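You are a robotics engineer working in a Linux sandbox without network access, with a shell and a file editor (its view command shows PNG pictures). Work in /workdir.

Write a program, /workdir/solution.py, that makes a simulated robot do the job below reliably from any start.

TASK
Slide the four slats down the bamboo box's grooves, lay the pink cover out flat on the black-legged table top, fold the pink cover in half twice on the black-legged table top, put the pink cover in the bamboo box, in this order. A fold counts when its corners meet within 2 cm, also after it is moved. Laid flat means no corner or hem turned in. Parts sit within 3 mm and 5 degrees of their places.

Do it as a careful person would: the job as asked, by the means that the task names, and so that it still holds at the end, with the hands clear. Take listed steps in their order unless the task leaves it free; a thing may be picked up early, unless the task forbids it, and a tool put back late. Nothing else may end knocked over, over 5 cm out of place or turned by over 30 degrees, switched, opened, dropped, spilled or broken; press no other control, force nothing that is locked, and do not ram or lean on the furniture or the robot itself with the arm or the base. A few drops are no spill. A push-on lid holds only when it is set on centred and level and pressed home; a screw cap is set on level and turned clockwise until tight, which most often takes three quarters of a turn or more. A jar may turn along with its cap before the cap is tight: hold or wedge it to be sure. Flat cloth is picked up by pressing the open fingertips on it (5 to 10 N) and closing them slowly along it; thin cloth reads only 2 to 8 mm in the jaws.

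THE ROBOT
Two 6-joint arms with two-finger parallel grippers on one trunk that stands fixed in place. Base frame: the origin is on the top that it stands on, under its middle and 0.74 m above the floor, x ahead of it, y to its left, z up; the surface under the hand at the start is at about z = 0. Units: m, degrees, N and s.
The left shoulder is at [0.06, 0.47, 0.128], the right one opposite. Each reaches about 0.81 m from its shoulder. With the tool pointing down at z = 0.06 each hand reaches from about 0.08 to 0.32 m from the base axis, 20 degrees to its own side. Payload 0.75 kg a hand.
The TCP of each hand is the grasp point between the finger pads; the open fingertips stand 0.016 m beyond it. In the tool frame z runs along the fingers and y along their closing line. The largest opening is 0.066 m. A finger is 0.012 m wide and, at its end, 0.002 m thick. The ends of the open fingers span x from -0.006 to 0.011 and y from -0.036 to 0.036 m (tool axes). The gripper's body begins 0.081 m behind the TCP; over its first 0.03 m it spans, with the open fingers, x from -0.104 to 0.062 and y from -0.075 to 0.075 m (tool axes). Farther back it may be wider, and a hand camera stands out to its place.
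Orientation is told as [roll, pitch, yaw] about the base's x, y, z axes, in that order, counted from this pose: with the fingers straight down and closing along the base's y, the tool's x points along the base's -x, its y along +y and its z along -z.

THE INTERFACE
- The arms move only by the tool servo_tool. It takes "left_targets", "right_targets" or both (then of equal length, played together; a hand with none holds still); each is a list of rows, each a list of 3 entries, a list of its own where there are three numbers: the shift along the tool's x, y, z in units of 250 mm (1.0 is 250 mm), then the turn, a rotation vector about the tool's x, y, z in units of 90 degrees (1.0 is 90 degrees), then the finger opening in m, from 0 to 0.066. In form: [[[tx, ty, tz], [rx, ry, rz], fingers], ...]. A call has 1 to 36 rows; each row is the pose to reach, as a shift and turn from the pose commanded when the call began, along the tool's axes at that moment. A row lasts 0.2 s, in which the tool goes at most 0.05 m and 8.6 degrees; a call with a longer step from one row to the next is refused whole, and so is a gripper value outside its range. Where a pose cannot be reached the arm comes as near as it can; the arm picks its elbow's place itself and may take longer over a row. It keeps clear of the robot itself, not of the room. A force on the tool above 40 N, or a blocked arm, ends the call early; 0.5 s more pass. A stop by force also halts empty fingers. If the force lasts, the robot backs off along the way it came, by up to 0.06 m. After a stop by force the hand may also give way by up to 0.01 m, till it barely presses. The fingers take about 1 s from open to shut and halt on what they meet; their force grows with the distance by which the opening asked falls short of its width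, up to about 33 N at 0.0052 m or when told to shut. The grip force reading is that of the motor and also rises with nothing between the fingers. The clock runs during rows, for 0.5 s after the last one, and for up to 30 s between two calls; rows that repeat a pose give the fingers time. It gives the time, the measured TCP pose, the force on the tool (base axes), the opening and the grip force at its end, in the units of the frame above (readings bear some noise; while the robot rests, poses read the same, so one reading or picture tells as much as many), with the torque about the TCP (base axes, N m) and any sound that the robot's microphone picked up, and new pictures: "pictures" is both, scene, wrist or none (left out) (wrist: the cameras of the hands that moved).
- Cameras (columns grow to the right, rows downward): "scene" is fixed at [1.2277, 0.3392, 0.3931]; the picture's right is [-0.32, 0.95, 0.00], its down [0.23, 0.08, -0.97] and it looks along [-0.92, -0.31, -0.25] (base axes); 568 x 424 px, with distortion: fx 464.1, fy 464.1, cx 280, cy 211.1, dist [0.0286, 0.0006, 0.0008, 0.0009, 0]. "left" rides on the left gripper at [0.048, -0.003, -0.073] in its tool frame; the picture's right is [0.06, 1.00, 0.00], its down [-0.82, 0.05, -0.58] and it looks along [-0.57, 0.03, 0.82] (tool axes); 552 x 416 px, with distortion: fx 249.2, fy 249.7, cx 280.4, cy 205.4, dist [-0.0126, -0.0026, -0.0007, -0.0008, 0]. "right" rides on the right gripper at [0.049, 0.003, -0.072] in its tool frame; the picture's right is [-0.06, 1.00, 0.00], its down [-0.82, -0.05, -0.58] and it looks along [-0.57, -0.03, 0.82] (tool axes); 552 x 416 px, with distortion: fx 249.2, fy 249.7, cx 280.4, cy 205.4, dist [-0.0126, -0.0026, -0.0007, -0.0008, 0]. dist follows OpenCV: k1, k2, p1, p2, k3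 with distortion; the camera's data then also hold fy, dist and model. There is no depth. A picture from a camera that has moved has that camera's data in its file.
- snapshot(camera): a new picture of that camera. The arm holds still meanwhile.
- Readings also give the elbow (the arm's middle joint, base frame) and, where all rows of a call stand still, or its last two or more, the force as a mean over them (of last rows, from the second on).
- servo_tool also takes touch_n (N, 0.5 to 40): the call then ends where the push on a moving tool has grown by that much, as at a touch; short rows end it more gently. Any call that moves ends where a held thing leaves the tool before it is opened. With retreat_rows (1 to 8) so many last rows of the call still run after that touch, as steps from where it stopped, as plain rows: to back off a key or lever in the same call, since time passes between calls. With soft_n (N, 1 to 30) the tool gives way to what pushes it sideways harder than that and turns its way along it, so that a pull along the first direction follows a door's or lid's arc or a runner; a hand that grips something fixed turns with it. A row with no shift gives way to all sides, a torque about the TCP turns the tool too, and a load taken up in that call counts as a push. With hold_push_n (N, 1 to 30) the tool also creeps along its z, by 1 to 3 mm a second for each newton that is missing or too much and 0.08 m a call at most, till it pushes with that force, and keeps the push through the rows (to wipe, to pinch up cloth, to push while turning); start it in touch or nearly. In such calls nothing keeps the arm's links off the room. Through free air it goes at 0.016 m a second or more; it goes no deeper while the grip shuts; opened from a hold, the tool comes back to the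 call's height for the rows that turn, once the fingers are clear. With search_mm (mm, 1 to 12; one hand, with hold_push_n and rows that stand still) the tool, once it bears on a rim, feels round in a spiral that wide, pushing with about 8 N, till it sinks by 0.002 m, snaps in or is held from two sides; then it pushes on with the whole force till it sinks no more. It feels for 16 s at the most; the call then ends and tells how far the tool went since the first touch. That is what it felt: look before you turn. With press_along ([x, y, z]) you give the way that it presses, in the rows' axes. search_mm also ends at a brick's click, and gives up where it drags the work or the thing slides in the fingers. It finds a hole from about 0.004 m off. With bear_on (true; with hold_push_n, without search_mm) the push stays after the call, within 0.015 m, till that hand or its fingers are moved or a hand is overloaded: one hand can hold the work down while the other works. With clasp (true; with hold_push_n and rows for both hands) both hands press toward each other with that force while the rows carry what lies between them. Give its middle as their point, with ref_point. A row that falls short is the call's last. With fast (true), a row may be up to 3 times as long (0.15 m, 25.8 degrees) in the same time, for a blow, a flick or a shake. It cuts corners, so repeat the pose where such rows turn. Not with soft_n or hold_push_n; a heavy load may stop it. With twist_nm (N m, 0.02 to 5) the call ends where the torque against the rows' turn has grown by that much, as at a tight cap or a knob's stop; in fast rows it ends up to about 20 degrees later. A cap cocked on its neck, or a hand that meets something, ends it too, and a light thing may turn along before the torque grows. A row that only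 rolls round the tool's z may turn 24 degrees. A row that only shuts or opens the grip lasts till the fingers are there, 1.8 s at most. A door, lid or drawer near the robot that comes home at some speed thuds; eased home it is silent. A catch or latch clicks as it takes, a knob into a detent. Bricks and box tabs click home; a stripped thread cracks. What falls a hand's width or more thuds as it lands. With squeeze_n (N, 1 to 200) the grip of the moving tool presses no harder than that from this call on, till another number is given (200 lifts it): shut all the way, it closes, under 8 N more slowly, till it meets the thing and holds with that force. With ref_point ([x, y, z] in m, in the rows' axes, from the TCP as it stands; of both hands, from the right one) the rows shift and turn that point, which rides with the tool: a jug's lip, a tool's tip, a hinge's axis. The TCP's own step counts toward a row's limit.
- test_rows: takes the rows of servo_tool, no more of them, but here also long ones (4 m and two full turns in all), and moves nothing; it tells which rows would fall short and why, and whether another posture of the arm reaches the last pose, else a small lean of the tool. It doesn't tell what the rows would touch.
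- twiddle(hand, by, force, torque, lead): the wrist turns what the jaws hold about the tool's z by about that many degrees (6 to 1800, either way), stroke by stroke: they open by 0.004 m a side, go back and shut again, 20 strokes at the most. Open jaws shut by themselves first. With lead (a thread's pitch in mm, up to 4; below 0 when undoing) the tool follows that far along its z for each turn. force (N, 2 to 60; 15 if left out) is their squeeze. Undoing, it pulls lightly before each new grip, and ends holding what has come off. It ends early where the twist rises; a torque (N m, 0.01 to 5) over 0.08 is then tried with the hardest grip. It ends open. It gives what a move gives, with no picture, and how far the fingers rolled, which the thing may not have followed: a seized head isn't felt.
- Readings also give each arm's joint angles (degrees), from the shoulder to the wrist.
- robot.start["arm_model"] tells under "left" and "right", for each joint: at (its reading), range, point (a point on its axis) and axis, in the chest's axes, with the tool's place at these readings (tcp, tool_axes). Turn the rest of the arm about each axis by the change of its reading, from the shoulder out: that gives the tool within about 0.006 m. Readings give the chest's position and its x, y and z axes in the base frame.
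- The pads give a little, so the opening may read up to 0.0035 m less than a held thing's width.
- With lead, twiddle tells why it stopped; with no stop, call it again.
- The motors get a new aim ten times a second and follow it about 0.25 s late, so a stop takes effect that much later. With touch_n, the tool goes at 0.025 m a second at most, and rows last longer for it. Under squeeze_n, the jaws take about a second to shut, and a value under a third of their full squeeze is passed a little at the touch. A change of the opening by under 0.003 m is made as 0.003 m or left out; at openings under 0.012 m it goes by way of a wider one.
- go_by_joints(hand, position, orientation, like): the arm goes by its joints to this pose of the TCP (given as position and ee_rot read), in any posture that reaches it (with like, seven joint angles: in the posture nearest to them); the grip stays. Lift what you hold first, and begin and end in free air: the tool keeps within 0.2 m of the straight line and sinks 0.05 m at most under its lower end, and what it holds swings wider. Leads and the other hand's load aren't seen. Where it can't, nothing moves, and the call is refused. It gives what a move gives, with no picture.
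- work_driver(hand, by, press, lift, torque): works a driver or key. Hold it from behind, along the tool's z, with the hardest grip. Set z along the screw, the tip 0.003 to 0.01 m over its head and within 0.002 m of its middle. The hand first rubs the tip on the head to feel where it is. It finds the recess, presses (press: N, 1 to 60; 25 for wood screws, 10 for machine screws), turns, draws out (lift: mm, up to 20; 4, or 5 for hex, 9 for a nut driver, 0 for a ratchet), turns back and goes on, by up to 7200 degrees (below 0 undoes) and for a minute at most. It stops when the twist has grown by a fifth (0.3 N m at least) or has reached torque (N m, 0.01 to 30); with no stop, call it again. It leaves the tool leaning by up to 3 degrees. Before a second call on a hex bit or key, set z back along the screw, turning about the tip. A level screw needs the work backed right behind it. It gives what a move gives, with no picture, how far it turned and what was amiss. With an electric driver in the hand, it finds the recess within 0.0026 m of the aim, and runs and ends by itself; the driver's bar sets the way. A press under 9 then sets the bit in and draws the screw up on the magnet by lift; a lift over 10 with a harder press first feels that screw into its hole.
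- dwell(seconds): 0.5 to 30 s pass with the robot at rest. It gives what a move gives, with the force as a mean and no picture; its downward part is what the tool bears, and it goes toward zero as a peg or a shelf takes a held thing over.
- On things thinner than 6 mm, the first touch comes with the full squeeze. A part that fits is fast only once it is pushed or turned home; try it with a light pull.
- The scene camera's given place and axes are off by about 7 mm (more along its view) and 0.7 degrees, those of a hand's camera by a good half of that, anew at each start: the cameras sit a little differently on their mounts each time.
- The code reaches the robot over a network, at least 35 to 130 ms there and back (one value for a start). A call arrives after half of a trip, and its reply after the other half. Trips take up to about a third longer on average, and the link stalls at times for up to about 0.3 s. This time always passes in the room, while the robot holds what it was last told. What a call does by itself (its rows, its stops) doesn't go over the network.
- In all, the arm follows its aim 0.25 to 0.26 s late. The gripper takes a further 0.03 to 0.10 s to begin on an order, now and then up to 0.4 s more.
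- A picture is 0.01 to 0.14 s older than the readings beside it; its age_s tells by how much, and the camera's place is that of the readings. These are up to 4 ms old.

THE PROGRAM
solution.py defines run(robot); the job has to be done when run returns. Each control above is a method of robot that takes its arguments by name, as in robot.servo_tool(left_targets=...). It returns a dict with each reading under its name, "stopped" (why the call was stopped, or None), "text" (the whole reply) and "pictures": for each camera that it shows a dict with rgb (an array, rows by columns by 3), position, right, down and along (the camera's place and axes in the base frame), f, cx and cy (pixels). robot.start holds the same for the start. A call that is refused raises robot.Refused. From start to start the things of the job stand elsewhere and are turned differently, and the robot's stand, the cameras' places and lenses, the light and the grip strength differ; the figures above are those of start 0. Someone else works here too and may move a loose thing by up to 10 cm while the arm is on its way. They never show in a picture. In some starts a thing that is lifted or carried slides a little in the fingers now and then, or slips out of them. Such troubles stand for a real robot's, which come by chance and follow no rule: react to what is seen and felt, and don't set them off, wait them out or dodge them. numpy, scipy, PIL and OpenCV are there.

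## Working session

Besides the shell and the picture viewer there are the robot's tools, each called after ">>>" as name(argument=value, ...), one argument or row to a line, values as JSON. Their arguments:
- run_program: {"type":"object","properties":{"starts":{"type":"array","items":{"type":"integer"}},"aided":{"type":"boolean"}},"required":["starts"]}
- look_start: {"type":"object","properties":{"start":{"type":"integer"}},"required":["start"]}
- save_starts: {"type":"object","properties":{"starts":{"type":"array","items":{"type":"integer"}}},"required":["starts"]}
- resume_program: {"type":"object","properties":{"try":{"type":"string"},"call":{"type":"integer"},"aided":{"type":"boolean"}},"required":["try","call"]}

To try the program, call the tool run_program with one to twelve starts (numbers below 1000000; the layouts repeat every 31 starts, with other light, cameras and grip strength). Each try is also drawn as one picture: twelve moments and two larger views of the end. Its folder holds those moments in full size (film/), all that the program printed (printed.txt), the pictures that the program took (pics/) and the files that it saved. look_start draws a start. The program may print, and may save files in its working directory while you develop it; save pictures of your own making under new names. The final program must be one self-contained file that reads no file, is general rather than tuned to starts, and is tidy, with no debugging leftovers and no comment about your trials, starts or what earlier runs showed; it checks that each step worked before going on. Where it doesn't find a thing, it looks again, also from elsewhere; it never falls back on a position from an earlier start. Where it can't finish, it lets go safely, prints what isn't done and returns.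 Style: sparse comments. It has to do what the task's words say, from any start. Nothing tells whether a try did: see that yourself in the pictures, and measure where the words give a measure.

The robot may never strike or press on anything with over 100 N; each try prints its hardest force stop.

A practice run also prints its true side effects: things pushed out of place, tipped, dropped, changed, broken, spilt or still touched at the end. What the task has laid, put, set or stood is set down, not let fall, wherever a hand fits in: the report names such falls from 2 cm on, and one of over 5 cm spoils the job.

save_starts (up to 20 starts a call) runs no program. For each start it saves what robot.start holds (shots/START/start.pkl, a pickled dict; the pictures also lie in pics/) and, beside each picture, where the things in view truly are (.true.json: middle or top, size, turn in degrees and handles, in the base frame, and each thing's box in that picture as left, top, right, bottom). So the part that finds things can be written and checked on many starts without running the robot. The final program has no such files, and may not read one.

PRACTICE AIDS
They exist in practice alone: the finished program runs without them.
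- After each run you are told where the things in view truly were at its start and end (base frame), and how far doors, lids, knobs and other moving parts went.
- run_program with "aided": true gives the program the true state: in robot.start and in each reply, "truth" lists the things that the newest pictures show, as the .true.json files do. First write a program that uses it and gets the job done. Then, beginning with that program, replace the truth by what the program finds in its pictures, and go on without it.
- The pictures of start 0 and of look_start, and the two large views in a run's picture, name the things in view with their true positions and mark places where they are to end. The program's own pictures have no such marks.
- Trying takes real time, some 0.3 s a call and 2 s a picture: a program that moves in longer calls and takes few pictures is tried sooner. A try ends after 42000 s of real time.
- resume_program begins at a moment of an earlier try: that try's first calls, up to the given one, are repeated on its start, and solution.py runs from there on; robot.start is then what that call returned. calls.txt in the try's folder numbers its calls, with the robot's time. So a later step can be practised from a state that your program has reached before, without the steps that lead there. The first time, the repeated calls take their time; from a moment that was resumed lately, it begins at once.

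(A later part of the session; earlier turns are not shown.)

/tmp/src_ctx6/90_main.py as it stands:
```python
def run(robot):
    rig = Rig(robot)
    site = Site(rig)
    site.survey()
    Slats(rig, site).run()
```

```bash
cd /workdir && wc -l src/*.py && cat src/60_cloth.py
```

```text
  107 src/10_geom.py
  210 src/20_robot.py
  321 src/30_vision.py
  111 src/35_survey.py
   64 src/38_stray.py
  388 src/40_slats.py
  132 src/50_sight.py
  391 src/60_cloth.py
   18 src/90_main.py
 1742 total
# ---------------------------------------------------------------- the cover

BODY = np.array([(x, y, z) for x in np.arange(-0.1, 0.07, 0.02) for y in np.arange(-0.07, 0.08, 0.02) for z in (-0.085, -0.11, -0.135)
                 if min(abs(x), abs(y)) < 0.035])


def leaning(p, yaw, *leans):
    """Shut fingertips at p, the hand leaning toward each level vector by its length in degrees."""
    T = tool((0, 0, 0), yaw) @ shift(z=-TIP)
    for lean in leans:
        T = pose(R=rot(np.cross(UP, np.radians(lean)))) @ T
    return pose(p) @ T


def reaching(arm, p, yaw, lean=np.zeros(3), need=8):
    """The same, leaning toward the shoulder as much more or less as the joints need."""
    home = unit(flat(arm.shoulder - p))
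    for extra in sorted(np.arange(-30, 80, 1.5), key=abs):
        T = leaning(p, yaw, lean + extra * home)
        if arm.margin(T) > need:
            break
    return T


class Bite:
    """One fingertip pins the cloth while the other comes in along the table and gathers up its edge."""
    # layers to take (0: just the top one of several) -> opening, depth from the edge, push, greatest lean, the pin's creep
    KINDS = {0: (0.03, 0.042, 6, 0, 0), 1: (0.044, 0.035, 6, 3, 0.003), 2: (0.054, 0.043, 8, 6, 0.008), 4: (OPEN, 0.058, 10, 20, 0)}

    def __init__(self, arm, edge, inward, yaw, layers, tilt=0.0, wider=0.0):
        self.arm, self.inward, self.layers = arm, inward, layers
        self.width, self.depth, self.push, self.lean, self.creep = np.add(self.KINDS[layers], (wider, wider, 0, 0, 0)).tolist()
        self.pin = edge + self.depth * inward + (0.003 * layers or 0.02) * UP
        self.yaw = wrap(yaw + wrap(heading(inward) + 90 - yaw, 180))
        self.side = np.cross(UP, inward) * np.sign(np.cross(UP, inward) @ (arm.shoulder - self.pin))
        for self.tilt in np.arange(tilt, 46, 1.5):
            self.start = self.at(self.width)
            self.margin = min(map(arm.margin, (self.start, self.at(0.005), shift(z=0.03) @ self.start)))
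            if self.margin > 6:
                break
        self.body = carry(self.start, BODY)

    def at(self, width):
        """The pose at this opening; the hand leans more as it shuts, to keep the outer fingertip down."""
        lean = min(self.lean, math.degrees(0.003 * self.layers / width))
        T = leaning(self.pin, self.yaw, self.tilt * self.side, -lean * self.inward)
        return T @ shift(y=-np.sign(T[:3, 1] @ self.inward) * width / 2)

    def left_behind(self, view):
        """Whether a layer still lies where the edge was taken up."""
        spots = flat(self.pin) - np.outer(np.linspace(0.005, self.depth - 0.018, 6), self.inward) + 0.005 * UP
        uv = view.pixels(spots)[None]
        cloth = sample(tints(view), uv)[0, :, 0] > 0.17
        log('LEFT', self.arm.name, np.round(sample(tints(view), uv)[0, :, 0], 2), sample(view.hidden, uv)[0].astype(int)); im = view.rgb[..., ::-1].copy(); [cv2.circle(im, tuple(u), 2, (0, 255, 0), 1) for u in uv[0].astype(int).tolist()]; show('left', im)  #D
        return cloth.mean() > 0.4


class Cloth:
    """Spreads the cover in the lane between the box and the rack, folds it there and stows it."""
    NEAR = 0.125
    # layers -> the bites' distance from the sides, the hands' tilt, and how far short, aside and slack the edge is set down
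    FOLDS = {1: (0.015, 0, -0.004, 0.0072, 0.005), 2: (0.024, 27, -0.0045, 0.004, 0)}

    def __init__(self, rig, site):
        self.rig, self.site = rig, site
        self.giver, self.taker = site.nearest['rack'], site.nearest['box']
        self.lane = (site.places['box'] + site.places['rack'])[1, 3] / 2
        self.lays, self.misses, self.limit, self.way = 0, 0, 0.017, None

    def look(self, z=0.004, tag=''):
        rig, views, cover = self.rig, [], None
        for x, y, height, tilt in ((0.31, 0.25, 0.37, 16), (0.24, 0.25, 0.37, 25), (0.38, 0.25, 0.3, 12), (0.31, 0.25, 0.26, -12), (0.3, 0.4, 0.28, -12)):
            rig.move({a: tool((x, self.lane + y * a.side, height), -90 * a.side, -tilt) for a in rig.arms}, grip=OPEN, hold=2)
            if rig.stopped not in (None, 'out of reach'):
                rig.park()
                continue
            views += [rig.look(a) for a in rig.arms]
            cover = Cover(views, z)
            if cover.found and cover.unseen.sum() < 3:
                break
        if not (cover and cover.found):
            raise Failed('the cover was not found')
        seen(tag, cover, views, self)  #D
        return cover

    def make_room(self):
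        """Slides the empty rack a little aside if the cover would not lie flat between it and the box."""
        rig, arm, side = self.rig, self.giver, self.giver.side
        rack = self.site.places['rack'] @ turn(yaw=180 * (self.site.places['rack'][0, 0] < 0))
        square = np.array([(1, 1, 0), (1, -1, 0), (-1, 1, 0), (-1, -1, 0)])
        edge = (side * carry(rack, square * [*RACK_HALF, 0])[:, 1]).min()
        wall = (side * carry(self.site.places['box'], square * BOX_HALF)[:, 1]).max()
        need = min(0.035, SIDE + 0.06 - (edge - wall))
        log('ROOM', r1([edge * 1e3, wall * 1e3, need * 1e3]))  #D
        if need > 0.008:
            spot = rack @ shift(-side * 0.035 * np.clip(heading(rack[:3, 0]) / 10, -1, 1), -side * (RACK_HALF[1] + 0.015), 0.012)
            T = spot @ leaning((0, 0, 0), 0)
            rig.move({arm: [shift(z=0.1) @ T, T]}, grip=0.0)
            rig.move({arm: shift(y=side * (0.017 + need)) @ T}, step=0.008)
            rig.move({arm: [shift(y=side * need) @ T, shift(y=side * need, z=0.1) @ T]})
            edge += need
        self.lane = side * min((edge + wall) / 2, wall + SIDE / 2 + 0.035)

    def pinch(self, bites):
        """Takes the cover up a little way; with several layers, checks that none has stayed down."""
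        rig, arms = self.rig, [b.arm for b in bites]
        above = {b.arm: shift(z=0.014) @ b.start for b in bites}
        rig.move({a: [shift(z=0.04) @ T, T] for a, T in above.items()}, grip={b.arm: b.width for b in bites})
        rig.settle(above, 0.002, tries=3)
        rig.move({b.arm: shift(z=0.001) @ b.start for b in bites}, step=0.004)
        shut = np.clip(np.arange(-4 if bites[0].layers else -13, 11) / 9, 0, 1)
        plans = {b.arm: [(pose(s * b.creep * b.inward) @ b.at(b.width + (0.005 - b.width) * s) @ inv(b.start) @ b.arm.aim,
                          b.width * (1 - g), b.arm.lean, b.arm.goal) for s, g in zip(shut[1:], shut)] for b in bites}
        if not rig.play(plans, 0.0, dict(hold_push_n=bites[0].push)):
            rig.grip({a: 0.0 for a in arms})
        log('PINCH', [(b.arm.name, b.arm.width, round(b.tilt), round(b.margin), r1((carry(b.arm.pose, (0, 0, TIP)) - b.pin) * 1e3)) for b in bites])  #D

        def lifted(z, inward):
            return {b.arm: reaching(b.arm, flat(b.pin) + inward * b.inward + z * UP, b.yaw, b.tilt * b.side) for b in bites}

        if min(a.width for a in arms) > EMPTY:
            if bites[0].layers < 2:
                return True
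            self.follow([lifted(0.03, 0.006), lifted(0.065, 0.03)], step=0.015, hold=1)
            if not any([b.left_behind(rig.look(b.arm)) for b in bites]):
                return True
        rig.move(lifted(0.018, -0.004), step=0.012, trust=0)
        self.release({b.arm: -b.inward for b in bites}, 0.03)
        return False

    def follow(self, goals, **options):
        """Carries the cover along a path of poses for each hand."""
        log('margins', [[round(a.margin(g[a])) for g in goals] for a in goals[0]])  #D
        self.rig.move({a: [g[a] for g in goals] for a in goals[0]}, trust=0, **options)
        if min(a.width for a in goals[0]) < EMPTY or self.rig.stopped not in (None, 'out of reach'):
            raise Slipped

    def release(self, ways, width=0.024):
        """Opens a little and rises away along these level vectors, which lets the gathered edge drop open."""
        self.rig.grip({a: [0.013, width, width] for a in ways})
        self.rig.move({a: [pose(0.008 * u + 0.015 * UP) @ a.goal, pose(0.02 * u + 0.04 * UP) @ a.goal, shift(z=0.07) @ a.goal]
                       for a, u in ways.items()}, step=0.012, trust=0)

    def both(self, middle, half, yaw=0.0, tilt=0.0, lean=0.0):
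        """Poses in which the two hands hold a hem taut and level."""
        F = pose(middle) @ turn(yaw=yaw)
        return {a: F @ shift(y=half * a.side) @ turn(pitch=lean) @ leaning((0, 0, 0), -90 * a.side, (0, tilt * a.side, 0))
                for a in self.rig.arms}

    def hems(self, cover, layered):
        """Pairs of bites on one hem, the most promising first, with half their span and how far that is off centre."""
        options, tips = [], cover.tips()
        for i, j in itertools.permutations(tips, 2):
            length = (j - i) % len(cover.outline) * cover.STEP
            if not 0.16 < length < SIDE + 0.08:
                continue
            kinks = sum(tips[k] > 70 for k in cover.run(i, 0.04, length - 0.04) if k in tips)
            hemmed = cover.hem[cover.run(i, 0, length)].mean()
            if cover.is_oblong() and (kinks or hemmed < 0.4):
                continue
            merit = 4 * hemmed - 12 * max(0, abs(length - SIDE) - 0.015) - 3 * kinks
            spots, whole = [], length > 0.24
            for k, way in ((i, 1), (j, -1)):
                clean = 65 < tips[k] < 110 and cover.hem[cover.run(k, -0.03, 0.03)].mean() > 0.9
                inset = 0.015 + 0.015 * layered if clean else 0.07 if whole else 0.025
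                point, inward = cover.line(cover.run(k, way * max(0.01, inset - 0.03), way * (inset + 0.04)))
                along = way * np.cross(inward, UP)
                edge = point + along * (inset - along @ (point - cover.outline[k]))
                merit += 0.5 * clean + cover.hem[cover.run(k, way * (inset - 0.015), way * (inset + 0.015))].mean()
                spots.append((edge, inward, inset))
            for sense in (1, -1):
                left, right = spots[::sense]
                span = left[0] - right[0] + 0.04 * (left[1] - right[1])
                tilt = np.clip(270 * (0.245 - np.linalg.norm(span)), 0, 30)
                if np.linalg.norm(span) > 0.12 and unit(span)[1] > (0.1 if np.linalg.norm(span) > 0.2 else 0.7):
                    bites = [Bite(a, edge, inward, heading(sense * inward) - 90 * a.side, 0 if layered else 1, tilt, 0.003 * self.misses)
                             for a, (edge, inward, _) in zip(self.rig.arms, (left, right))]
                    clearance = np.linalg.norm(bites[0].body[:, None] - bites[1].body, axis=2).min()
                    if clearance > 0.03 and all(b.margin > 6 and self.roomy(b) for b in bites):
                        cost = sum(b.tilt for b in bites) / 100 - unit(span)[1] - 0.1 * sense - merit
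                        apart = SIDE - left[2] - right[2] if whole else np.linalg.norm(span)
                        options.append((cost, bites, apart / 2, 0.7 * (right[2] - left[2])))
        options.sort(key=lambda o: o[0])
        log('HEMS', [(round(-m, 2), [r1(b.pin[:2] * 1e3) + [round(b.yaw)] for b in bs], round(h, 3)) for m, bs, h, _ in options[:3]])  #D
        return [o[1:] for o in options]

    def roomy(self, bite, inside=False):
        """Whether the hand keeps off the robot's trunk and the box, or off its walls if the fingers may go inside."""
        points = carry(bite.start, [(0, y * (bite.width / 2 + 0.025), 0) for y in (-1, 1)])
        out = np.abs(carry(inv(self.site.places['box']), points)[:, :2]).max(1)
        return (out.min() > BOX_HALF + 0.008 or inside and out.max() < POST_IN) and np.linalg.norm(bite.body[:, :2], axis=1).min() > 0.05

    def lay(self, bites, half, aside):
        """Hangs the cover up by one hem and trails it out along the lane."""
        y, least = self.lane + aside, 270 * (0.245 - 2 * half)
        self.follow([{b.arm: reaching(b.arm, b.pin + 0.045 * UP, b.yaw, b.tilt * b.side) for b in bites}], step=0.02)
        x = (bites[0].pin[0] + bites[1].pin[0]) / 2
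        self.follow([self.both((0.4 * x + 0.07, y, 0.23), half - 0.002, 0, max(20, least)), self.both((0.08, y, 0.37), half, 0, 32)], hold=3, step=0.03)
        peek(self.rig, 'hang')  #D
        path = [self.both((x, y, z), half, 0, max(tilt, least), lean) for x, z, tilt, lean in
                ((0.12, 0.345, 30, 0), (0.22, 0.27, 25, 0), (0.34, 0.15, 12, 3), (0.44, 0.05, 3, 3), (0.49, 0.016, 0, 3))]
        self.follow(path[:2], step=0.025)
        self.follow(path[2:], step=0.02, hold=1)
        log('LAID', [(a.width, r1((a.pose - a.goal)[:3, 3] * 1e3)) for a in self.rig.arms])  #D
        self.release({a: np.array([0.5, 0, 0]) for a in self.rig.arms}, 0.03)

    def is_flat(self, cover):
        c = cover.corners()
        edges = np.roll(c, -1, 0) - c
        sides = np.linalg.norm(edges, axis=1)
        dent = (np.cross(edges[:, None] / sides[:, None, None], cover.outline - c[:, None])[..., 2]).min(0).max()
        distances = np.linalg.norm(cover.outline[:, None] - c, axis=2)
        turned_in = (cover.read(cover.white, cover.outline + 0.028 * cover.inward) > 0.5) & (distances.min(1) > 0.03)
        log('FLAT', r1(sides * 1e3), round(cover.area / SIDE ** 2, 3), r1(dent * 1e3), r1(distances.min(0).max() * 1e3), int((~cover.hem).sum()), int(turned_in.sum()), r1(heading(edges[1] - edges[3])))  #D
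        return (sides.min() > SIDE - 0.014 and cover.area > 0.965 * SIDE ** 2 and dent < 0.013
                and distances.min(0).max() < 0.008 and (~cover.hem).sum() < 10 and turned_in.sum() < 4)

    def corners_meet(self, cover, watched):
        """Each hand's camera looks straight down on one corner of the folded cover."""
        c, gaps = cover.corners(), []
        self.rig.move({a: vantage(c[watched[a]] + cover.z * UP, -90 * a.side, 22, 0.18) if a in watched else a.rest
                       for a in self.rig.arms}, hold=2)
        for arm, k in watched.items():
            view, out = self.rig.look(arm), unit(unit(c[k] - c[k - 1]) + unit(c[k] - c[k - 3]))
            keep('close%d' % (cover.z * 1e3), [view], truth_now(), self, out=out, z=cover.z)  #D
            gaps.append(corner_gap(view, out, cover.z))
        return max(gaps) < self.limit

    def is_folded(self, cover, before, folds):
        """Whether the top layer is whole, and its near corners lie on those that were on top before."""
        misses, share = (cover.face() - before.face())[:2], cover.top.sum() * cover.CELL ** 2 * 2 ** folds / SIDE ** 2
        log('FOLDED', folds, round(cover.area * 2 ** folds / SIDE ** 2, 3), round(share, 3), r1(misses[:, :2] * 1e3))  #D
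        return (share > 0.7 and cover.area * 2 ** folds < 1.2 * SIDE ** 2 and np.linalg.norm(misses, axis=1).max() < self.limit
                and self.corners_meet(cover, {a: k for k, a in enumerate(self.rig.arms) if k >= folds - 1}))

    def spread(self, cover):
        options = self.hems(cover, cover.area < 0.65 * SIDE ** 2 and self.lays > 0 and (cover.is_oblong() or self.lays % 3 == 0))[:3]
        rank, self.misses = self.misses, self.misses + 1
        if rank >= len(options):
            self.fetch(cover, rank - len(options))
            return
        bites, half, aside = options[rank]
        if self.pinch(bites):
            self.lays, self.misses = self.lays + 1, 0
            self.lay(bites, half, aside)

    def fetch(self, cover, rank):
        """One hand takes the cover where it can, best at a corner, hangs it up and trails it out across the lane."""
        arm = min(self.rig.arms, key=lambda a: np.linalg.norm(a.shoulder - cover.middle))
        tips, bites = cover.tips(), []
        for k in sorted([*tips, *range(0, len(cover.outline), 12)], key=lambda k: -(k in tips) - 2 * cover.hem[cover.run(k, -0.04, 0.04)].mean()):
            bite = Bite(arm, cover.outline[k] + 0.012 * (cover.inward[k] + UP), cover.inward[k], -90 * arm.side, 0, wider=0.02)
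            if bite.margin > 6 and self.roomy(bite, True) and cover.read(cover.mask, bite.pin)[0] > 0.5:
                bites.append(bite)
        if not bites:
            raise Failed('the cover lies out of reach')
        bite = bites[rank % len(bites)]
        log('FETCH', arm.name, len(bites), r1(bite.pin * 1e3), round(bite.yaw))  #D
        self.rig.move({a: a.rest for a in self.rig.arms})
        if self.pinch([bite]):
            self.misses = 0
            way = [(bite.pin + [0.25, self.lane, 0.7]) / 2] + [(x, self.lane + y * arm.side, z) for x, y, z in (
                (0.2, -0.08, 0.52), (0.2, -0.1, 0.38), (0.29, 0.02, 0.2), (0.41, 0.15, 0.02))]
            path = [{arm: reaching(arm, p, -70 * arm.side)} for p in way]
            self.follow([{arm: reaching(arm, bite.pin + 0.1 * UP, bite.yaw)}] + path[:2], step=0.025, hold=3)
            peek(self.rig, 'fetch')  #D
            self.follow(path[2:], step=0.025)
            self.release({arm: np.zeros(3)}, 0.03)

    def land(self, path, way):
        """Follows a path slowly, making up on its last leg for how far the hands lag or sag before it."""
        self.follow(path[:-1], step=0.015, hold=1)
        misses = {a: (a.pose - a.goal)[:3, 3] for a in path[-1]}
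        across = np.cross(UP, way)
        drift = np.mean(list(misses.values()), 0) @ across
        self.follow([{a: pose(across * (misses[a] @ across - drift) - misses[a]) @ T for a, T in path[-1].items()}], step=0.01, hold=1)
        log('DOWN', [(a.width, r1(misses[a] * 1e3), r1((a.pose - T)[:3, 3] * 1e3)) for a, T in path[-1].items()])  #D

    def fold(self, cover, layers):
        """Both hands bring the far edge onto the near one.

        The outer layer falls short in the second fold, so the first one is set a little aside to share that out."""
        inset, tilt, short, aside, slack = self.FOLDS[layers]
        c = cover.corners()
        far, near = unit(c[3] - c[2]), unit(c[0] - c[1])
        back, out = np.cross(UP, far), np.cross(near, UP)
        bites = [Bite(a, cover.rim(p - inset * a.side * far, back), back, -90 * a.side, layers, tilt)
                 for a, p in zip(self.rig.arms, (c[3], c[2]))]
        if not self.pinch(bites):
            return False
        peek(self.rig, 'bit%d' % layers)  #D
        start, half = flat(bites[0].pin + bites[1].pin) / 2, np.linalg.norm(bites[0].pin - bites[1].pin) / 2 + 0.001
        end = (c[0] + c[1]) / 2 + (bites[0].depth + short) * out + aside * near
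        path = [self.both(start + s * (end - start) + (z + 0.012 * s * (layers - 1)) * UP, half - slack * s * s, heading(s * (out + back) - back), tilt, -lean)
                for s, z, lean in ((0.025, 0.03, 0), (0.125, 0.07, 0), (0.29, 0.12, 0), (0.5, 0.142, 0), (0.72, 0.125, 10),
                                   (0.87, 0.075, 15), (0.94, 0.04, 17), (1, 0.02, 17))]
        self.follow(path[layers - 1:4], step=0.025)
        peek(self.rig, 'apex%d' % layers)  #D
        self.land(path[4:], out)
        peek(self.rig, 'down%d' % layers)  #D
        self.release({a: -out for a in self.rig.arms})
        return True

    def turn_strip(self, cover):
        """Presses on both ends of the once folded cover and slides it round to lie lengthwise."""
        rig, c = self.rig, cover.corners()
        along = max(c[0] + c[3] - c[1] - c[2], c[0] + c[1] - c[2] - c[3], key=np.linalg.norm)
        start, yaw, goal = c.mean(0), heading(along) - 90, np.array([self.NEAR + SIDE / 2, -0.035, 0])

        def at(s, z):
            F = pose(start + s * (goal - start)) @ turn(yaw=yaw + s * wrap(90 - yaw))
            return {a: reaching(a, carry(F, (-0.04 * a.side, 0.138 * a.side, z)), heading(F[:3, 0]) - 90 * a.side) for a in rig.arms}

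        rig.move({a: [at(0, 0.06)[a], at(0, 0.02)[a]] for a in rig.arms}, grip=0.0)
        rig.move(at(0, 0.008), step=0.004)
        rig.move({a: [at(s, 0.008)[a] for s in np.clip(np.arange(-2, 31) / 30, 0, 1)] for a in rig.arms}, trust=0, hold_push_n=5)
        rig.move({a: shift(z=0.06) @ a.goal for a in rig.arms}, step=0.015)

    def stow(self, cover):
        """One hand takes all four corners, and trails the folded cover into the box along its diagonal."""
        rig, arm, c = self.rig, self.taker, cover.corners()
        out = unit(unit(c[0] - c[1]) + unit(c[2] - c[1]))
        rig.move({self.giver: self.giver.rest, arm: vantage(self.site.places['box'][:3, 3], 90, 10, 0.3)}, hold=2)
        self.site.sight(arm, 'box')
        bite = Bite(arm, c[1], out, 135, 4)
        if not self.pinch([bite]):
            return False
        pin = flat(bite.pin)
        self.follow([{arm: reaching(arm, pin + s * out + z * UP, bite.yaw)} for s, z in ((0.06, 0.15), (0.11, 0.23), (0.11, 0.3))], step=0.018)
        peek(rig, 'shang')  #D
        box = self.site.places['box']
        way = self.way = max(((box @ turn(yaw=45 + 90 * k))[:3, 0] for k in range(4)), key=lambda v: v @ out)
        yaw, end = bite.yaw + wrap(heading(way) - heading(out)), box[:3, 3] + FLOOR * UP + (bite.depth - SIDE / 8 ** 0.5) * way
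        path = [{arm: reaching(arm, end + s * way + z * UP, yaw, -lean * way)} for s, z, lean in
                ((0.17, 0.295, 0), (0.205, 0.235, 0), (0.15, 0.19, 0), (0.08, 0.125, 5), (0.025, 0.06, 8), (0, 0.028, 8))]
        self.follow(path[:1], step=0.025, hold=4)
        self.follow(path[1:2], step=0.02, hold=3)
        self.follow(path[2:], step=0.012, hold=1)
        self.release({arm: -0.3 * way}, 0.03)
        return True

    def is_stowed(self):
        """Whether the cover lies inside the walls with its corners still together."""
        rig, arm, box, views = self.rig, self.taker, self.site.places['box'], []
        for yaw, x in ((90, 0), (0, 0.02), (0, -0.03)):
            rig.move({arm: vantage(box[:3, 3] + [x, 0, 0.02], yaw, 5, 0.31)}, grip=OPEN, hold=2)
            views.append(rig.look(arm))
        cover = Cover(views, FLOOR + 0.018)
        if not cover.found:
            return False
        seen('end', cover, views, self)  #D
        log('INBOX', r1(np.abs(carry(inv(box), cover.outline)[:, :2]).max(0) * 1e3), round(cover.area * 4 / SIDE ** 2, 3))  #D
        if np.abs(carry(inv(box), cover.outline)[:, :2]).max() > GROOVE_AT + 0.008 or abs(4 * cover.area / SIDE ** 2 - 1.03) > 0.15:
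            return False
        return self.corners_meet(cover, {arm: (cover.corners() @ self.way).argmin()})

    def let_go(self):
        """Sets down what the hands still hold."""
        holding = [a for a in self.rig.arms if a.opening == 0 and a.width > EMPTY]
        if holding:
            self.rig.move({a: shift(z=0.05 - a.pose[2, 3]) @ a.pose for a in holding}, step=0.02)
        self.release({a: np.zeros(3) for a in self.rig.arms}, 0.03)

    def run(self):
        self.make_room()
        self.finish(0)

    def finish(self, folds):
        before = None
        for _ in range(40):
            cover = self.look((0.004, 0.009, 0.018)[folds], ('flat%d' % self.lays, 'fold1', 'fold2')[folds])
            if before is not None and not self.is_folded(cover, before, folds):
                folds, self.limit = 0, self.limit + 0.001
            before, c = None, cover.corners()
            try:
                if folds == 0 and not self.is_flat(cover):
                    self.spread(cover)
                elif folds == 1 and np.linalg.norm(c[0] - c[1]) > np.linalg.norm(c[1] - c[2]):
                    self.turn_strip(cover)
                elif folds < 2:
                    if self.fold(cover, folds + 1):
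                        folds, before = folds + 1, cover
                elif self.stow(cover):
                    if self.is_stowed():
                        return
                    folds, self.limit = 0, self.limit + 0.001
            except Slipped:
                log('SLIPPED', self.rig.stopped, [a.width for a in self.rig.arms])  #D
                self.let_go()
                folds = 0
        raise Failed('the cover is not folded and in the box')
```

```bash
cd /workdir && cat src/50_sight.py src/90_main.py && cat dev/build.sh && cat dev/cg.py && cat exp/loop.py
```

```text
# ---------------------------------------------------------------- the cover in pictures

SIDE, HEM, EMPTY = 0.376, 0.011, 0.0022


def tints(view, dark=0.45):
    """Per pixel, how much bluer than the wood it is and how much paler than the cover's pink."""
    colour = np.log(view.image + 8)
    red, blue = colour[..., 0] - colour[..., 1], colour[..., 2] - colour[..., 1]
    lit = view.image[..., 0] > dark * np.median(view.image[..., 0][view.hidden < 0.5])
    clear = lit & (view.hidden < 0.5)
    wood = clear & (np.abs(blue - np.percentile(blue[clear], 25)) < 0.06)
    blue = (blue - np.median(blue[wood])) * lit
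    pink = clear & (blue > 0.14) & (red > np.median(red[wood]) + 0.02)
    pale = (np.median(red[pink]) if pink.sum() > 200 else 1.0) - red
    return np.dstack([blue, pale]).astype(np.float32)


def largest(mask, weights):
    """The connected part of a mask that holds the most weight, with its holes filled."""
    count, labels = cv2.connectedComponents(mask.astype(np.uint8), connectivity=4)
    best = np.bincount(labels.ravel(), (weights * mask).ravel(), count).argmax()
    contours, _ = cv2.findContours(((labels == best) & (mask > 0)).astype(np.uint8), cv2.RETR_EXTERNAL, cv2.CHAIN_APPROX_NONE)
    return cv2.drawContours(np.zeros(mask.shape, np.uint8), contours, -1, 1, -1)


def bends(P, span):
    """Degrees by which a closed line turns left at each point, taken over this many points each way."""
    before, after = P - np.roll(P, span, 0), np.roll(P, -span, 0) - P
    return np.degrees(np.arctan2(np.cross(before, after)[:, 2], (before * after).sum(1)))


def corner_gap(view, out, z):
    """How far apart the layers' corners lie that show from right above; they point along out."""
    tint = cv2.GaussianBlur(tints(view, 0.2), (0, 0), 0.7)
    cloth = (tint[..., 0] > 0.14) & (view.hidden < 0.5)
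    pink = cv2.morphologyEx((cloth & (tint[..., 1] < 0.11)).astype(np.uint8), cv2.MORPH_OPEN, disc(3))

    def rim(mask):
        contour = max(cv2.findContours(largest(mask, pink), cv2.RETR_EXTERNAL, cv2.CHAIN_APPROX_NONE)[0], key=len)
        return view.ground(contour[:, 0], z)

    face, P = rim(pink), rim(cv2.morphologyEx(cloth.astype(np.uint8), cv2.MORPH_OPEN, disc(1)))
    top = face[(face @ out).argmax()] + 1.55 * HEM * out
    bend, chord = bends(P, 5), np.roll(P, -5, 0) - np.roll(P, 5, 0)
    sharp = (bend > 45) & (bend >= np.max([np.roll(bend, k) for k in range(-4, 5)], 0))
    sharp &= np.abs(chord @ out) < 0.5 * np.linalg.norm(chord, axis=1)
    corners = np.vstack([top, P[sharp & (np.linalg.norm(P - top, axis=1) < 0.05)]])
    gap_seen(view, P, face, corners)  #D
    return np.linalg.norm(corners[:, None] - corners, axis=2).max()


class Cover:
    """The cover from above, pieced together from several views as if it lay at height z."""
    CELL, STEP, ORIGIN, SIZE = 0.00125, 0.0025, np.array([-0.05, -0.62, 0.0]), (600, 880)

    def __init__(self, views, z):
        self.z, cells = z, np.dstack([*np.indices(self.SIZE), np.zeros(self.SIZE)])
        points = self.ORIGIN + self.CELL * cells + z * UP
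        nearest, tint = np.full(self.SIZE, np.inf), np.zeros((*self.SIZE, 2), np.float32)
        for view in views:
            uv, distance = view.pixels(points), np.linalg.norm(points - view.T[:3, 3], axis=2)
            better = view.inside(uv) & (sample(view.hidden, uv) < 0.01) & (distance < nearest)
            nearest[better], tint[better] = distance[better], sample(tints(view), uv)[better]
        cloth = tint[..., 0] > 0.12
        self.pink = cv2.morphologyEx((cloth & (tint[..., 1] < 0.11)).astype(np.uint8), cv2.MORPH_OPEN, disc(2))
        self.white = (cloth & (tint[..., 1] >= 0.11)).astype(np.uint8)
        cloth = cv2.morphologyEx(cloth * cv2.dilate(self.pink, disc(24)), cv2.MORPH_OPEN, disc(1))
        self.mask = largest(cv2.morphologyEx(cloth, cv2.MORPH_CLOSE, disc(2)), self.pink)
        self.area = self.mask.sum() * self.CELL ** 2
        self.found = (self.mask & self.pink).sum() * self.CELL ** 2 > 0.004
        if self.found:
            self.outline, self.top = self.trace(self.mask), largest(self.pink, self.mask)
            self.middle = self.ORIGIN + self.CELL * cells[self.mask > 0].mean(0)
            self.inward = np.cross(UP, np.roll(self.outline, -4, 0) - np.roll(self.outline, 4, 0))
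            self.inward /= np.linalg.norm(self.inward, axis=1, keepdims=True) + 1e-9
            self.hem = sum(self.read(self.white, self.outline + k * self.inward) for k in (0.003, 0.005, 0.007, 0.009)) > 1.5
            self.unseen = self.read(np.isinf(nearest), self.outline - 0.005 * self.inward) > 0.5

    def read(self, image, points):
        cells = (np.reshape(points, (1, -1, 3)) - self.ORIGIN) / self.CELL
        return sample(image.astype(np.float32), cells[..., 1::-1])[0]

    def trace(self, mask):
        """Evenly spaced points round a mask, counterclockwise."""
        contour = max(cv2.findContours(mask, cv2.RETR_EXTERNAL, cv2.CHAIN_APPROX_NONE)[0], key=len)[:, 0, ::-1]
        P = self.ORIGIN + self.CELL * np.c_[contour, np.zeros(len(contour))]
        P = sum(np.roll(P, k, 0) for k in range(-2, 3)) / 5
        P = P[::int(np.sign(np.cross(P, np.roll(P, -1, 0))[:, 2].sum()))]
        s = np.r_[0, np.cumsum(np.linalg.norm(np.diff(P, axis=0), axis=1))]
        return np.column_stack([np.interp(np.arange(0, s[-1], self.STEP), s, p) for p in P.T])

    def run(self, start, first, last):
        """Indices of the outline from first to last metres past a start."""
        return (start + np.arange(round(min(first, last) / self.STEP), round(max(first, last) / self.STEP) + 1)) % len(self.outline)

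    def tips(self):
        """The outline's convex bends, as index -> degrees."""
        bend = bends(self.outline, 10)
        return {i: bend[i] for i in np.flatnonzero(bend > 45) if bend[self.run(i, -0.03, 0.03)].argmax() == 12}

    def line(self, indices):
        """A point on this piece of the outline and its inward normal."""
        P = self.outline[indices]
        along = np.linalg.svd(P - P.mean(0))[2][0]
        return P.mean(0), np.cross(UP, along * np.sign(along @ (P[-1] - P[0])))

    def corners(self, outline=None):
        """Near left, near right, far right and far left corner of the oblong that holds all layers."""
        P = self.outline if outline is None else outline
        yaw = wrap(cv2.minAreaRect(1000 * self.outline[:, :2].astype(np.float32))[2], 90)
        corners = []
        for k in range(4):
            F = turn(yaw=yaw + 90 * k + 90)
            local = carry(inv(F), P)
            near = local[np.linalg.norm(local - local[local.sum(1).argmax()], axis=1) < 0.045]
            corners.append(carry(F, np.percentile(near, 90, axis=0)))
        return np.array(corners)

    def is_oblong(self):
        c = self.corners()
        return self.area > 0.9 * np.cross(c[2] - c[0], c[3] - c[1])[2] / 2

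    def face(self):
        """The corners of the top layer's pink, inside its hem."""
        return self.corners(self.trace(self.top))

    def rim(self, point, inward):
        """The outermost place of the outline in line with this point."""
        d = self.outline - point
        d = d[(np.abs(d @ np.cross(UP, inward)) < 0.012) & (np.abs(d @ inward) < 0.03)]
        return point + inward * ((d @ inward).min() + 0.001 if len(d) else 0.0)
def run(robot):
    rig = Rig(robot)
    site = Site(rig)
    cloth = None
    try:
        site.survey()
        Slats(rig, site).run()
        cloth = Cloth(rig, site)
        cloth.run()
    except Exception as error:
        left = ['%d of the slats are not in the box' % (4 - len(site.walls))] * (cloth is None) + ['the cover is not folded and in the box']
        print('Not done: %s (%s).' % ('; '.join(left), str(error) or type(error).__name__))
        log(__import__('traceback').format_exc())  #D
    try:
        rig.set_down()
        rig.park()
    except robot.Refused as error:
        print('The hands could not be parked: %s' % error)
#!/bin/bash
# build.sh [final | extra.py]
cd /workdir
if [ "$1" = final ]; then cat src/*.py | grep -v '#D$' > solution.py
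else cat src/*.py $1 dev/hook.py > solution.py; fi
python3 -m py_compile solution.py; cat src/*.py dev/hook.py > dev/lib.py
import sys,glob,numpy as np,cv2,itertools
sys.path.insert(0,'dev'); import lib; from lib import *
fs=sorted(f for p in sys.argv[1].split(',') for f in glob.glob(f'runs/{p}*/k_*close*.pkl'))
ims=[];out=[]
for f in fs:
    d=unkeep(f); v=d['views'][0]; t=d['truth']; o=d.get('out',unit([-1,-1,0])); z=d.get('z',0.026)
    if len(sys.argv)>2 and d['tag']!=sys.argv[2]: continue
    c=v.T[:3,3]; t=t[np.linalg.norm((t-c)[:,:2],axis=1)<0.07]
    if len(t)<2: continue
    lib.truth_now=lambda:t
    g=corner_gap(v,o,z)*1e3; sp=lambda t:np.linalg.norm((t[:,None]-t)[...,:2],axis=2).max()*1e3
    a,b=[carry(turn(yaw=s),o) for s in(45,-45)]
    vis=[p for p in t if p[2]==t[:,2].max() or not any((q-p)@a>-0.002 and (q-p)@b>-0.002 and q[2]>p[2] for q in t)]
    out.append((round(g),round(sp(np.array(vis))),round(sp(t))))
    if abs(out[-1][0]-out[-1][2])>3: im=lib._GAPIM.copy(); cv2.putText(im,str(out[-1]),(2,14),0,0.5,(255,255,255)); ims.append(im)
print(sorted(out)); e=np.array(out); print('est-vis',(e[:,0]-e[:,1]).mean(),(e[:,0]-e[:,1]).std())
ims=ims[:24]; ims+=[ims[0]*0]*(-len(ims)%8)
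cv2.imwrite('/tmp/a.png',np.vstack([np.hstack(ims[i:i+8]) for i in range(0,len(ims),8)]))
def run(robot):
    rig = Rig(robot); site = Site(rig); site.survey()
    Slats(rig, site).run(); mark('slats', rig, site)
    cloth = Cloth(rig, site); cloth.make_room()
    for cycle in range(2):
        cloth.limit = 0.017; log('VARIANT', cycle)
        cloth.finish(0)
    rig.park()
```

```bash
cd /workdir && cat src/10_geom.py src/20_robot.py
```

```text
"""Builds the bamboo box from its four slats, then spreads, folds and stows the pink cover."""
import itertools
import math

import cv2
import numpy as np

OPEN = 0.066
TIP = 0.016
DOWN = np.diag([-1.0, 1.0, -1.0])
UP = np.array([0.0, 0.0, 1.0])


class Failed(Exception):
    """The job can't be finished."""


class Slipped(Exception):
    """What was carried has left the hand."""


# ---------------------------------------------------------------- geometry

def rot(v):
    return cv2.Rodrigues(np.asarray(v, float))[0]


def rotvec(R):
    w = np.array([R[2, 1] - R[1, 2], R[0, 2] - R[2, 0], R[1, 0] - R[0, 1]]) / 2
    sin, cos = np.linalg.norm(w), (np.trace(R) - 1) / 2
    if sin > 1e-6:
        return w * math.atan2(sin, cos) / sin
    return w if cos > 0 else cv2.Rodrigues(np.ascontiguousarray(R))[0].ravel()


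def pose(p=(0, 0, 0), R=None):
    T = np.eye(4)
    T[:3, 3] = p
    if R is not None:
        T[:3, :3] = R
    return T


def shift(x=0.0, y=0.0, z=0.0):
    return pose((x, y, z))


def turn(roll=0.0, pitch=0.0, yaw=0.0):
    r, p, y = np.radians([roll, pitch, yaw])
    return pose(R=rot([0, 0, y]) @ rot([0, p, 0]) @ rot([r, 0, 0]))


def tool(p, yaw=0.0, pitch=0.0, roll=0.0):
    return pose(p, turn(roll, pitch, yaw)[:3, :3] @ DOWN)


def inv(T):
    return pose(-T[:3, :3].T @ T[:3, 3], T[:3, :3].T)


def nudge(v):
    return pose(v[:3], rot(v[3:]))


def gap(A, B):
    """The shift and turn from pose A to pose B, in A's axes."""
    D = inv(A) @ B
    return np.r_[D[:3, 3], rotvec(D[:3, :3])]


def carry(T, points):
    return np.asarray(points, float) @ T[:3, :3].T + T[:3, 3]


def skew(v):
    return np.array([[0, -v[2], v[1]], [v[2], 0, -v[0]], [-v[1], v[0], 0]])


def adjoint(T):
    R = T[:3, :3]
    return np.block([[R, skew(T[:3, 3]) @ R], [np.zeros((3, 3)), R]])


def spread(mm, degrees):
    return np.diag(np.r_[np.ones(3) * mm / 1000, np.radians(np.ones(3) * degrees)] ** 2)


def unit(v):
    return np.asarray(v, float) / (np.linalg.norm(v) + 1e-12)


def flat(p):
    return np.array([p[0], p[1], 0.0])


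def heading(v):
    return math.degrees(math.atan2(v[1], v[0]))


def wrap(degrees, period=360.0):
    return (degrees + period / 2) % period - period / 2


def on_table(T):
    return shift(T[0, 3], T[1, 3]) @ turn(yaw=heading(T[:3, 0]))


# ---------------------------------------------------------------- arms

class Arm:
    """Kinematics of one arm, with its calibration and an estimate of the pose last commanded."""
    UPPER, FORE, HAND = np.array([0.06, 0.0, 0.3]), 0.3, 0.2
    LOW = np.radians([-172, -100, 20, -170, 8, -171])
    HIGH = np.radians([172, 68, 168, 170, 122, 171])

    def __init__(self, name, start):
        self.name = name
        self.shoulder = np.add(start['arm_model'][name]['point'][1], start['chest position'])
        self.side = math.copysign(1, self.shoulder[1])
        self.rest = tool((0.3, 0.38 * self.side, 0.24))
        self.offsets, self.base, self.mount = np.zeros((3, 6))
        self.lean = np.zeros(6)
        self.update(start)
        self.opening = min(OPEN, self.width + 0.001)
        self.aim = self.command(self.q, self.lean)
        self.goal = self.pose
        self.lens = inv(self.read) @ camera_pose(start['pictures'][name])

    def update(self, reply):
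        self.read = pose(reply[self.name + '_position'], turn(*reply[self.name + '_ee_rot'])[:3, :3] @ DOWN)
        self.q = self.solve(self.read)
        self.width = reply[self.name + '_gripper_width']
        self.force = np.array(reply[self.name + '_wrist_force'])

    def chain(self, q):
        R1 = rot([0, 0, q[0]])
        R2 = R1 @ rot([0, q[1], 0])
        R3 = R1 @ rot([0, q[1] + q[2], 0])
        R4 = R3 @ rot([0, 0, q[3]])
        R5 = R4 @ rot([0, q[4], 0])
        elbow = self.shoulder + R2 @ self.UPPER
        wrist = elbow + self.FORE * R3[:, 2]
        T = pose(wrist + self.HAND * R5[:, 2], R5 @ rot([0, 0, q[5]]))
        axes = np.array([UP, R1[:, 1], R1[:, 1], R3[:, 2], R4[:, 1], R5[:, 2]])
        points = np.array([self.shoulder, self.shoulder, elbow, wrist, wrist, wrist])
        return T, np.vstack([np.cross(axes, T[:3, 3] - points).T, axes.T])

    def solve(self, T):
        w = T[:3, 3] - self.HAND * T[:3, 2] - self.shoulder
        a, b, d = np.linalg.norm(self.UPPER), self.FORE, np.linalg.norm(w)
        swing, line = math.atan2(w[1], w[0]), math.atan2(math.hypot(w[0], w[1]), w[2])
        upper = line - math.acos(np.clip((a * a + d * d - b * b) / (2 * a * d), -1, 1))
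        fore = line + math.acos(np.clip((b * b + d * d - a * a) / (2 * b * d), -1, 1))
        lift = upper - math.atan2(self.UPPER[0], self.UPPER[2])
        W = (rot([0, 0, swing]) @ rot([0, fore, 0])).T @ T[:3, :3]
        return np.array([swing, lift, fore - lift, math.atan2(W[1, 2], W[0, 2]),
                         math.acos(np.clip(W[2, 2], -1, 1)), math.atan2(W[2, 1], -W[2, 0])])

    @property
    def stand(self):
        return pose(self.shoulder) @ nudge(self.base) @ pose(-self.shoulder)

    def true_pose(self, q):
        return self.stand @ self.chain(q + self.offsets)[0]

    def joints_for(self, T):
        return self.solve(inv(self.stand) @ T) - self.offsets

    @property
    def pose(self):
        return self.true_pose(self.q)

    def margin(self, T):
        """Degrees that the nearest joint has left at this pose."""
        q = self.joints_for(T)
        return math.degrees(min((q - self.LOW).min(), (self.HIGH - q).min()))

    def command(self, q, lean):
        """The pose to command so that the soft, sticky joints come to rest at q."""
        reach = -self.chain(q)[1][2, 1]
        sag, play = [0, -3.0 * reach, 0, 0, 0, 0], np.array([0.17, 0.45 + 1.1 * abs(reach), 0.5, 0.2, 0.26, 0.23])
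        return self.chain(q + np.radians(sag + play * lean))[0]

    def between(self, A, B):
        """Poses from A to B as a function of 0..1, rolling the way that the last joint allows."""
        axis = np.cross(A[:3, 2], B[:3, 2])
        swing = unit(axis) * math.atan2(np.linalg.norm(axis), A[:3, 2] @ B[:3, 2])
        rest = (rot(swing) @ A[:3, :3]).T @ B[:3, :3]
        roll = math.atan2(rest[1, 0], rest[0, 0])

        def at(s, roll):
            return pose(A[:3, 3] + s * (B[:3, 3] - A[:3, 3]), rot(s * swing) @ A[:3, :3] @ rot([0, 0, s * roll]))

        last = [self.joints_for(at(s, roll))[5] for s in np.linspace(0, 1, 9)]
        if np.abs(np.diff(last)).max() > math.pi:
            roll -= 2 * math.pi * round((np.unwrap(last)[-1] - last[-1]) / (2 * math.pi))
        return (lambda s: at(s, roll)), math.degrees(math.hypot(np.linalg.norm(swing), roll))


class Rig:
    """Moves both arms along paths given as true poses, and takes pictures."""

    def __init__(self, robot):
        self.robot = robot
        self.left, self.right = Arm('left', robot.start), Arm('right', robot.start)
        self.arms = [self.left, self.right]
        self.stopped = None

    def other(self, arm):
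        return self.right if arm is self.left else self.left

    def move(self, paths, grip=None, step=0.035, spin=7.0, hold=0, trust=0.5, slack=1.0, **options):
        """paths: arm -> pose or poses. trust: how far the readings correct the aim. slack: share of friction made up."""
        paths = {a: (p if isinstance(p, list) else [p]) for a, p in paths.items()}
        tracks = {a: [] for a in paths}
        for i in range(max(map(len, paths.values()))):
            legs, count = {}, 1
            for a, path in paths.items():
                A, B = (tracks[a][-1] if i else a.goal), path[min(i, len(path) - 1)]
                legs[a], angle = a.between(A, B)
                count = max(count, math.ceil(np.linalg.norm(B[:3, 3] - A[:3, 3]) / step), math.ceil(angle / spin))
            for a in paths:
                tracks[a] += [legs[a](k / count) for k in range(1, count + 1)]
        plans = {}
        for a, track in tracks.items():
            q, lean, plans[a] = a.q, a.lean, []
            openings = grip.get(a) if isinstance(grip, dict) else grip
            openings = np.atleast_1d(a.opening if openings is None else openings)
            for k in range(max(len(track) + hold, len(openings))):
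                T = track[min(k, len(track) - 1)]
                new = a.joints_for(T)
                lean = np.clip(lean + (new - q) / np.radians(0.06), -1, 1)
                q = new
                plans[a].append((a.command(q, slack * lean), openings[min(k, len(openings) - 1)], lean, T))
        return self.play(plans, trust, options)

    def play(self, plans, trust, options):
        rows = {a: [] for a in plans}
        for k in range(max(map(len, plans.values()))):
            now = {a: plan[min(k, len(plan) - 1)] for a, plan in plans.items()}
            before = {a: rows[a][-1][0] if k else a.aim for a in plans}
            steps = {a: gap(before[a], now[a][0]) for a in plans}
            count = max(math.ceil(max(np.linalg.norm(v[:3]) / 0.049, np.linalg.norm(v[3:]) / 0.147, 1))
                        for v in steps.values())
            for a in plans:
                rows[a] += [(before[a] @ nudge(steps[a] * j / count), *now[a][1:]) for j in range(1, count + 1)]
        total = len(next(iter(rows.values())))
        first = 0
        while first < total:
            size = min(36, total - first)
            for a in plans:
                turned = np.cumsum([np.linalg.norm(gap(p[0], r[0])[3:]) for p, r in
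                                    zip([(a.aim,)] + rows[a][first:], rows[a][first:first + size])])
                size = min(size, int((turned < 2.8).sum()))
            targets = {}
            for a in plans:
                moves = [(gap(a.aim, r[0]), r[1]) for r in rows[a][first:first + size]]
                targets[a.name + '_targets'] = [[(v[:3] / 0.25).tolist(), (v[3:] / (math.pi / 2)).tolist(),
                                                 float(np.clip(g, 0, OPEN))] for v, g in moves]
            reply = self.robot.servo_tool(**targets, **options)
            first += size
            self.stopped = reply['stopped'] or ('out of reach' if 'out of reach' in reply['text'] else None)
            for a in self.arms:
                a.update(reply)
            for a in plans:
                a.aim, a.opening, a.lean, a.goal = rows[a][first - 1]
                if self.stopped or 'hold_push_n' in options:
                    a.lean, a.goal = np.zeros(6), a.pose
                    a.aim = a.command(a.q, a.lean)
                elif first == total:
                    a.aim = a.aim @ nudge(trust * gap(a.aim, a.command(a.q, a.lean)))
            log('  move', reply['time'], size, self.stopped, *[(a.name[0], r1(a.pose[:3, 3] * 1e3), r1((a.pose - a.goal)[:3, 3] * 1e3), r1(np.degrees(gap(a.goal, a.pose)[3:])), a.width, r1(a.force)) for a in plans])  #D
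            if self.stopped:
                log('  STOP', [l for l in reply['text'].split('\n') if not l.startswith(('left_', 'right_', 'time', 'chest')) and 'allow a turn' not in l])  #D
                return False
        return True

    def settle(self, goals, within=0.001, lever=0.1, tries=6):
        """Corrects in free air till each hand is this close to its goal."""
        for _ in range(tries):
            errors = {a: gap(T, a.pose) for a, T in goals.items()}
            far = {a: goals[a] for a, e in errors.items()
                   if max(np.linalg.norm(e[:3]), lever * np.linalg.norm(e[3:])) > within}
            if not far:
                return True
            for a in far:
                a.aim = a.command(a.q, 0.6 * a.lean)
            if not self.move(far, hold=1, trust=1.0, slack=0.6):
                return False
        return False

    def grip(self, openings, **options):
        plans = {a: [(a.aim, g, a.lean, a.goal) for g in np.atleast_1d(gs)] for a, gs in openings.items()}
        return self.play(plans, 0.0, options)

    def set_down(self):
        """Lowers what a hand still holds onto the middle of the table."""
        over = {a: pose((0.33, 0.13 * a.side, 0.2), a.pose[:3, :3]) for a in self.arms if a.opening == 0 and a.width > 0.002}
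        if over:
            self.move({a: [shift(z=max(0, 0.15 - a.pose[2, 3])) @ a.pose, T] for a, T in over.items()})
            self.move({a: shift(z=-0.18) @ T for a, T in over.items()}, step=0.01, touch_n=10)

    def let_go(self):
        """Opens both hands and draws them back and up."""
        self.grip({a: min(OPEN, max(a.opening, a.width + 0.025)) for a in self.arms})
        for a in self.arms:
            T = a.pose @ shift(z=-0.04 * (a.pose[2, 3] < 0.2))
            self.move({a: [T, shift(z=max(0, 0.2 - T[2, 3])) @ T]}, step=0.02)

    def park(self):
        self.let_go()
        self.move({a: a.rest for a in self.arms})

    def look(self, arm):
        return View(self.robot.snapshot(camera=arm.name)['pictures'][arm.name], arm)
```

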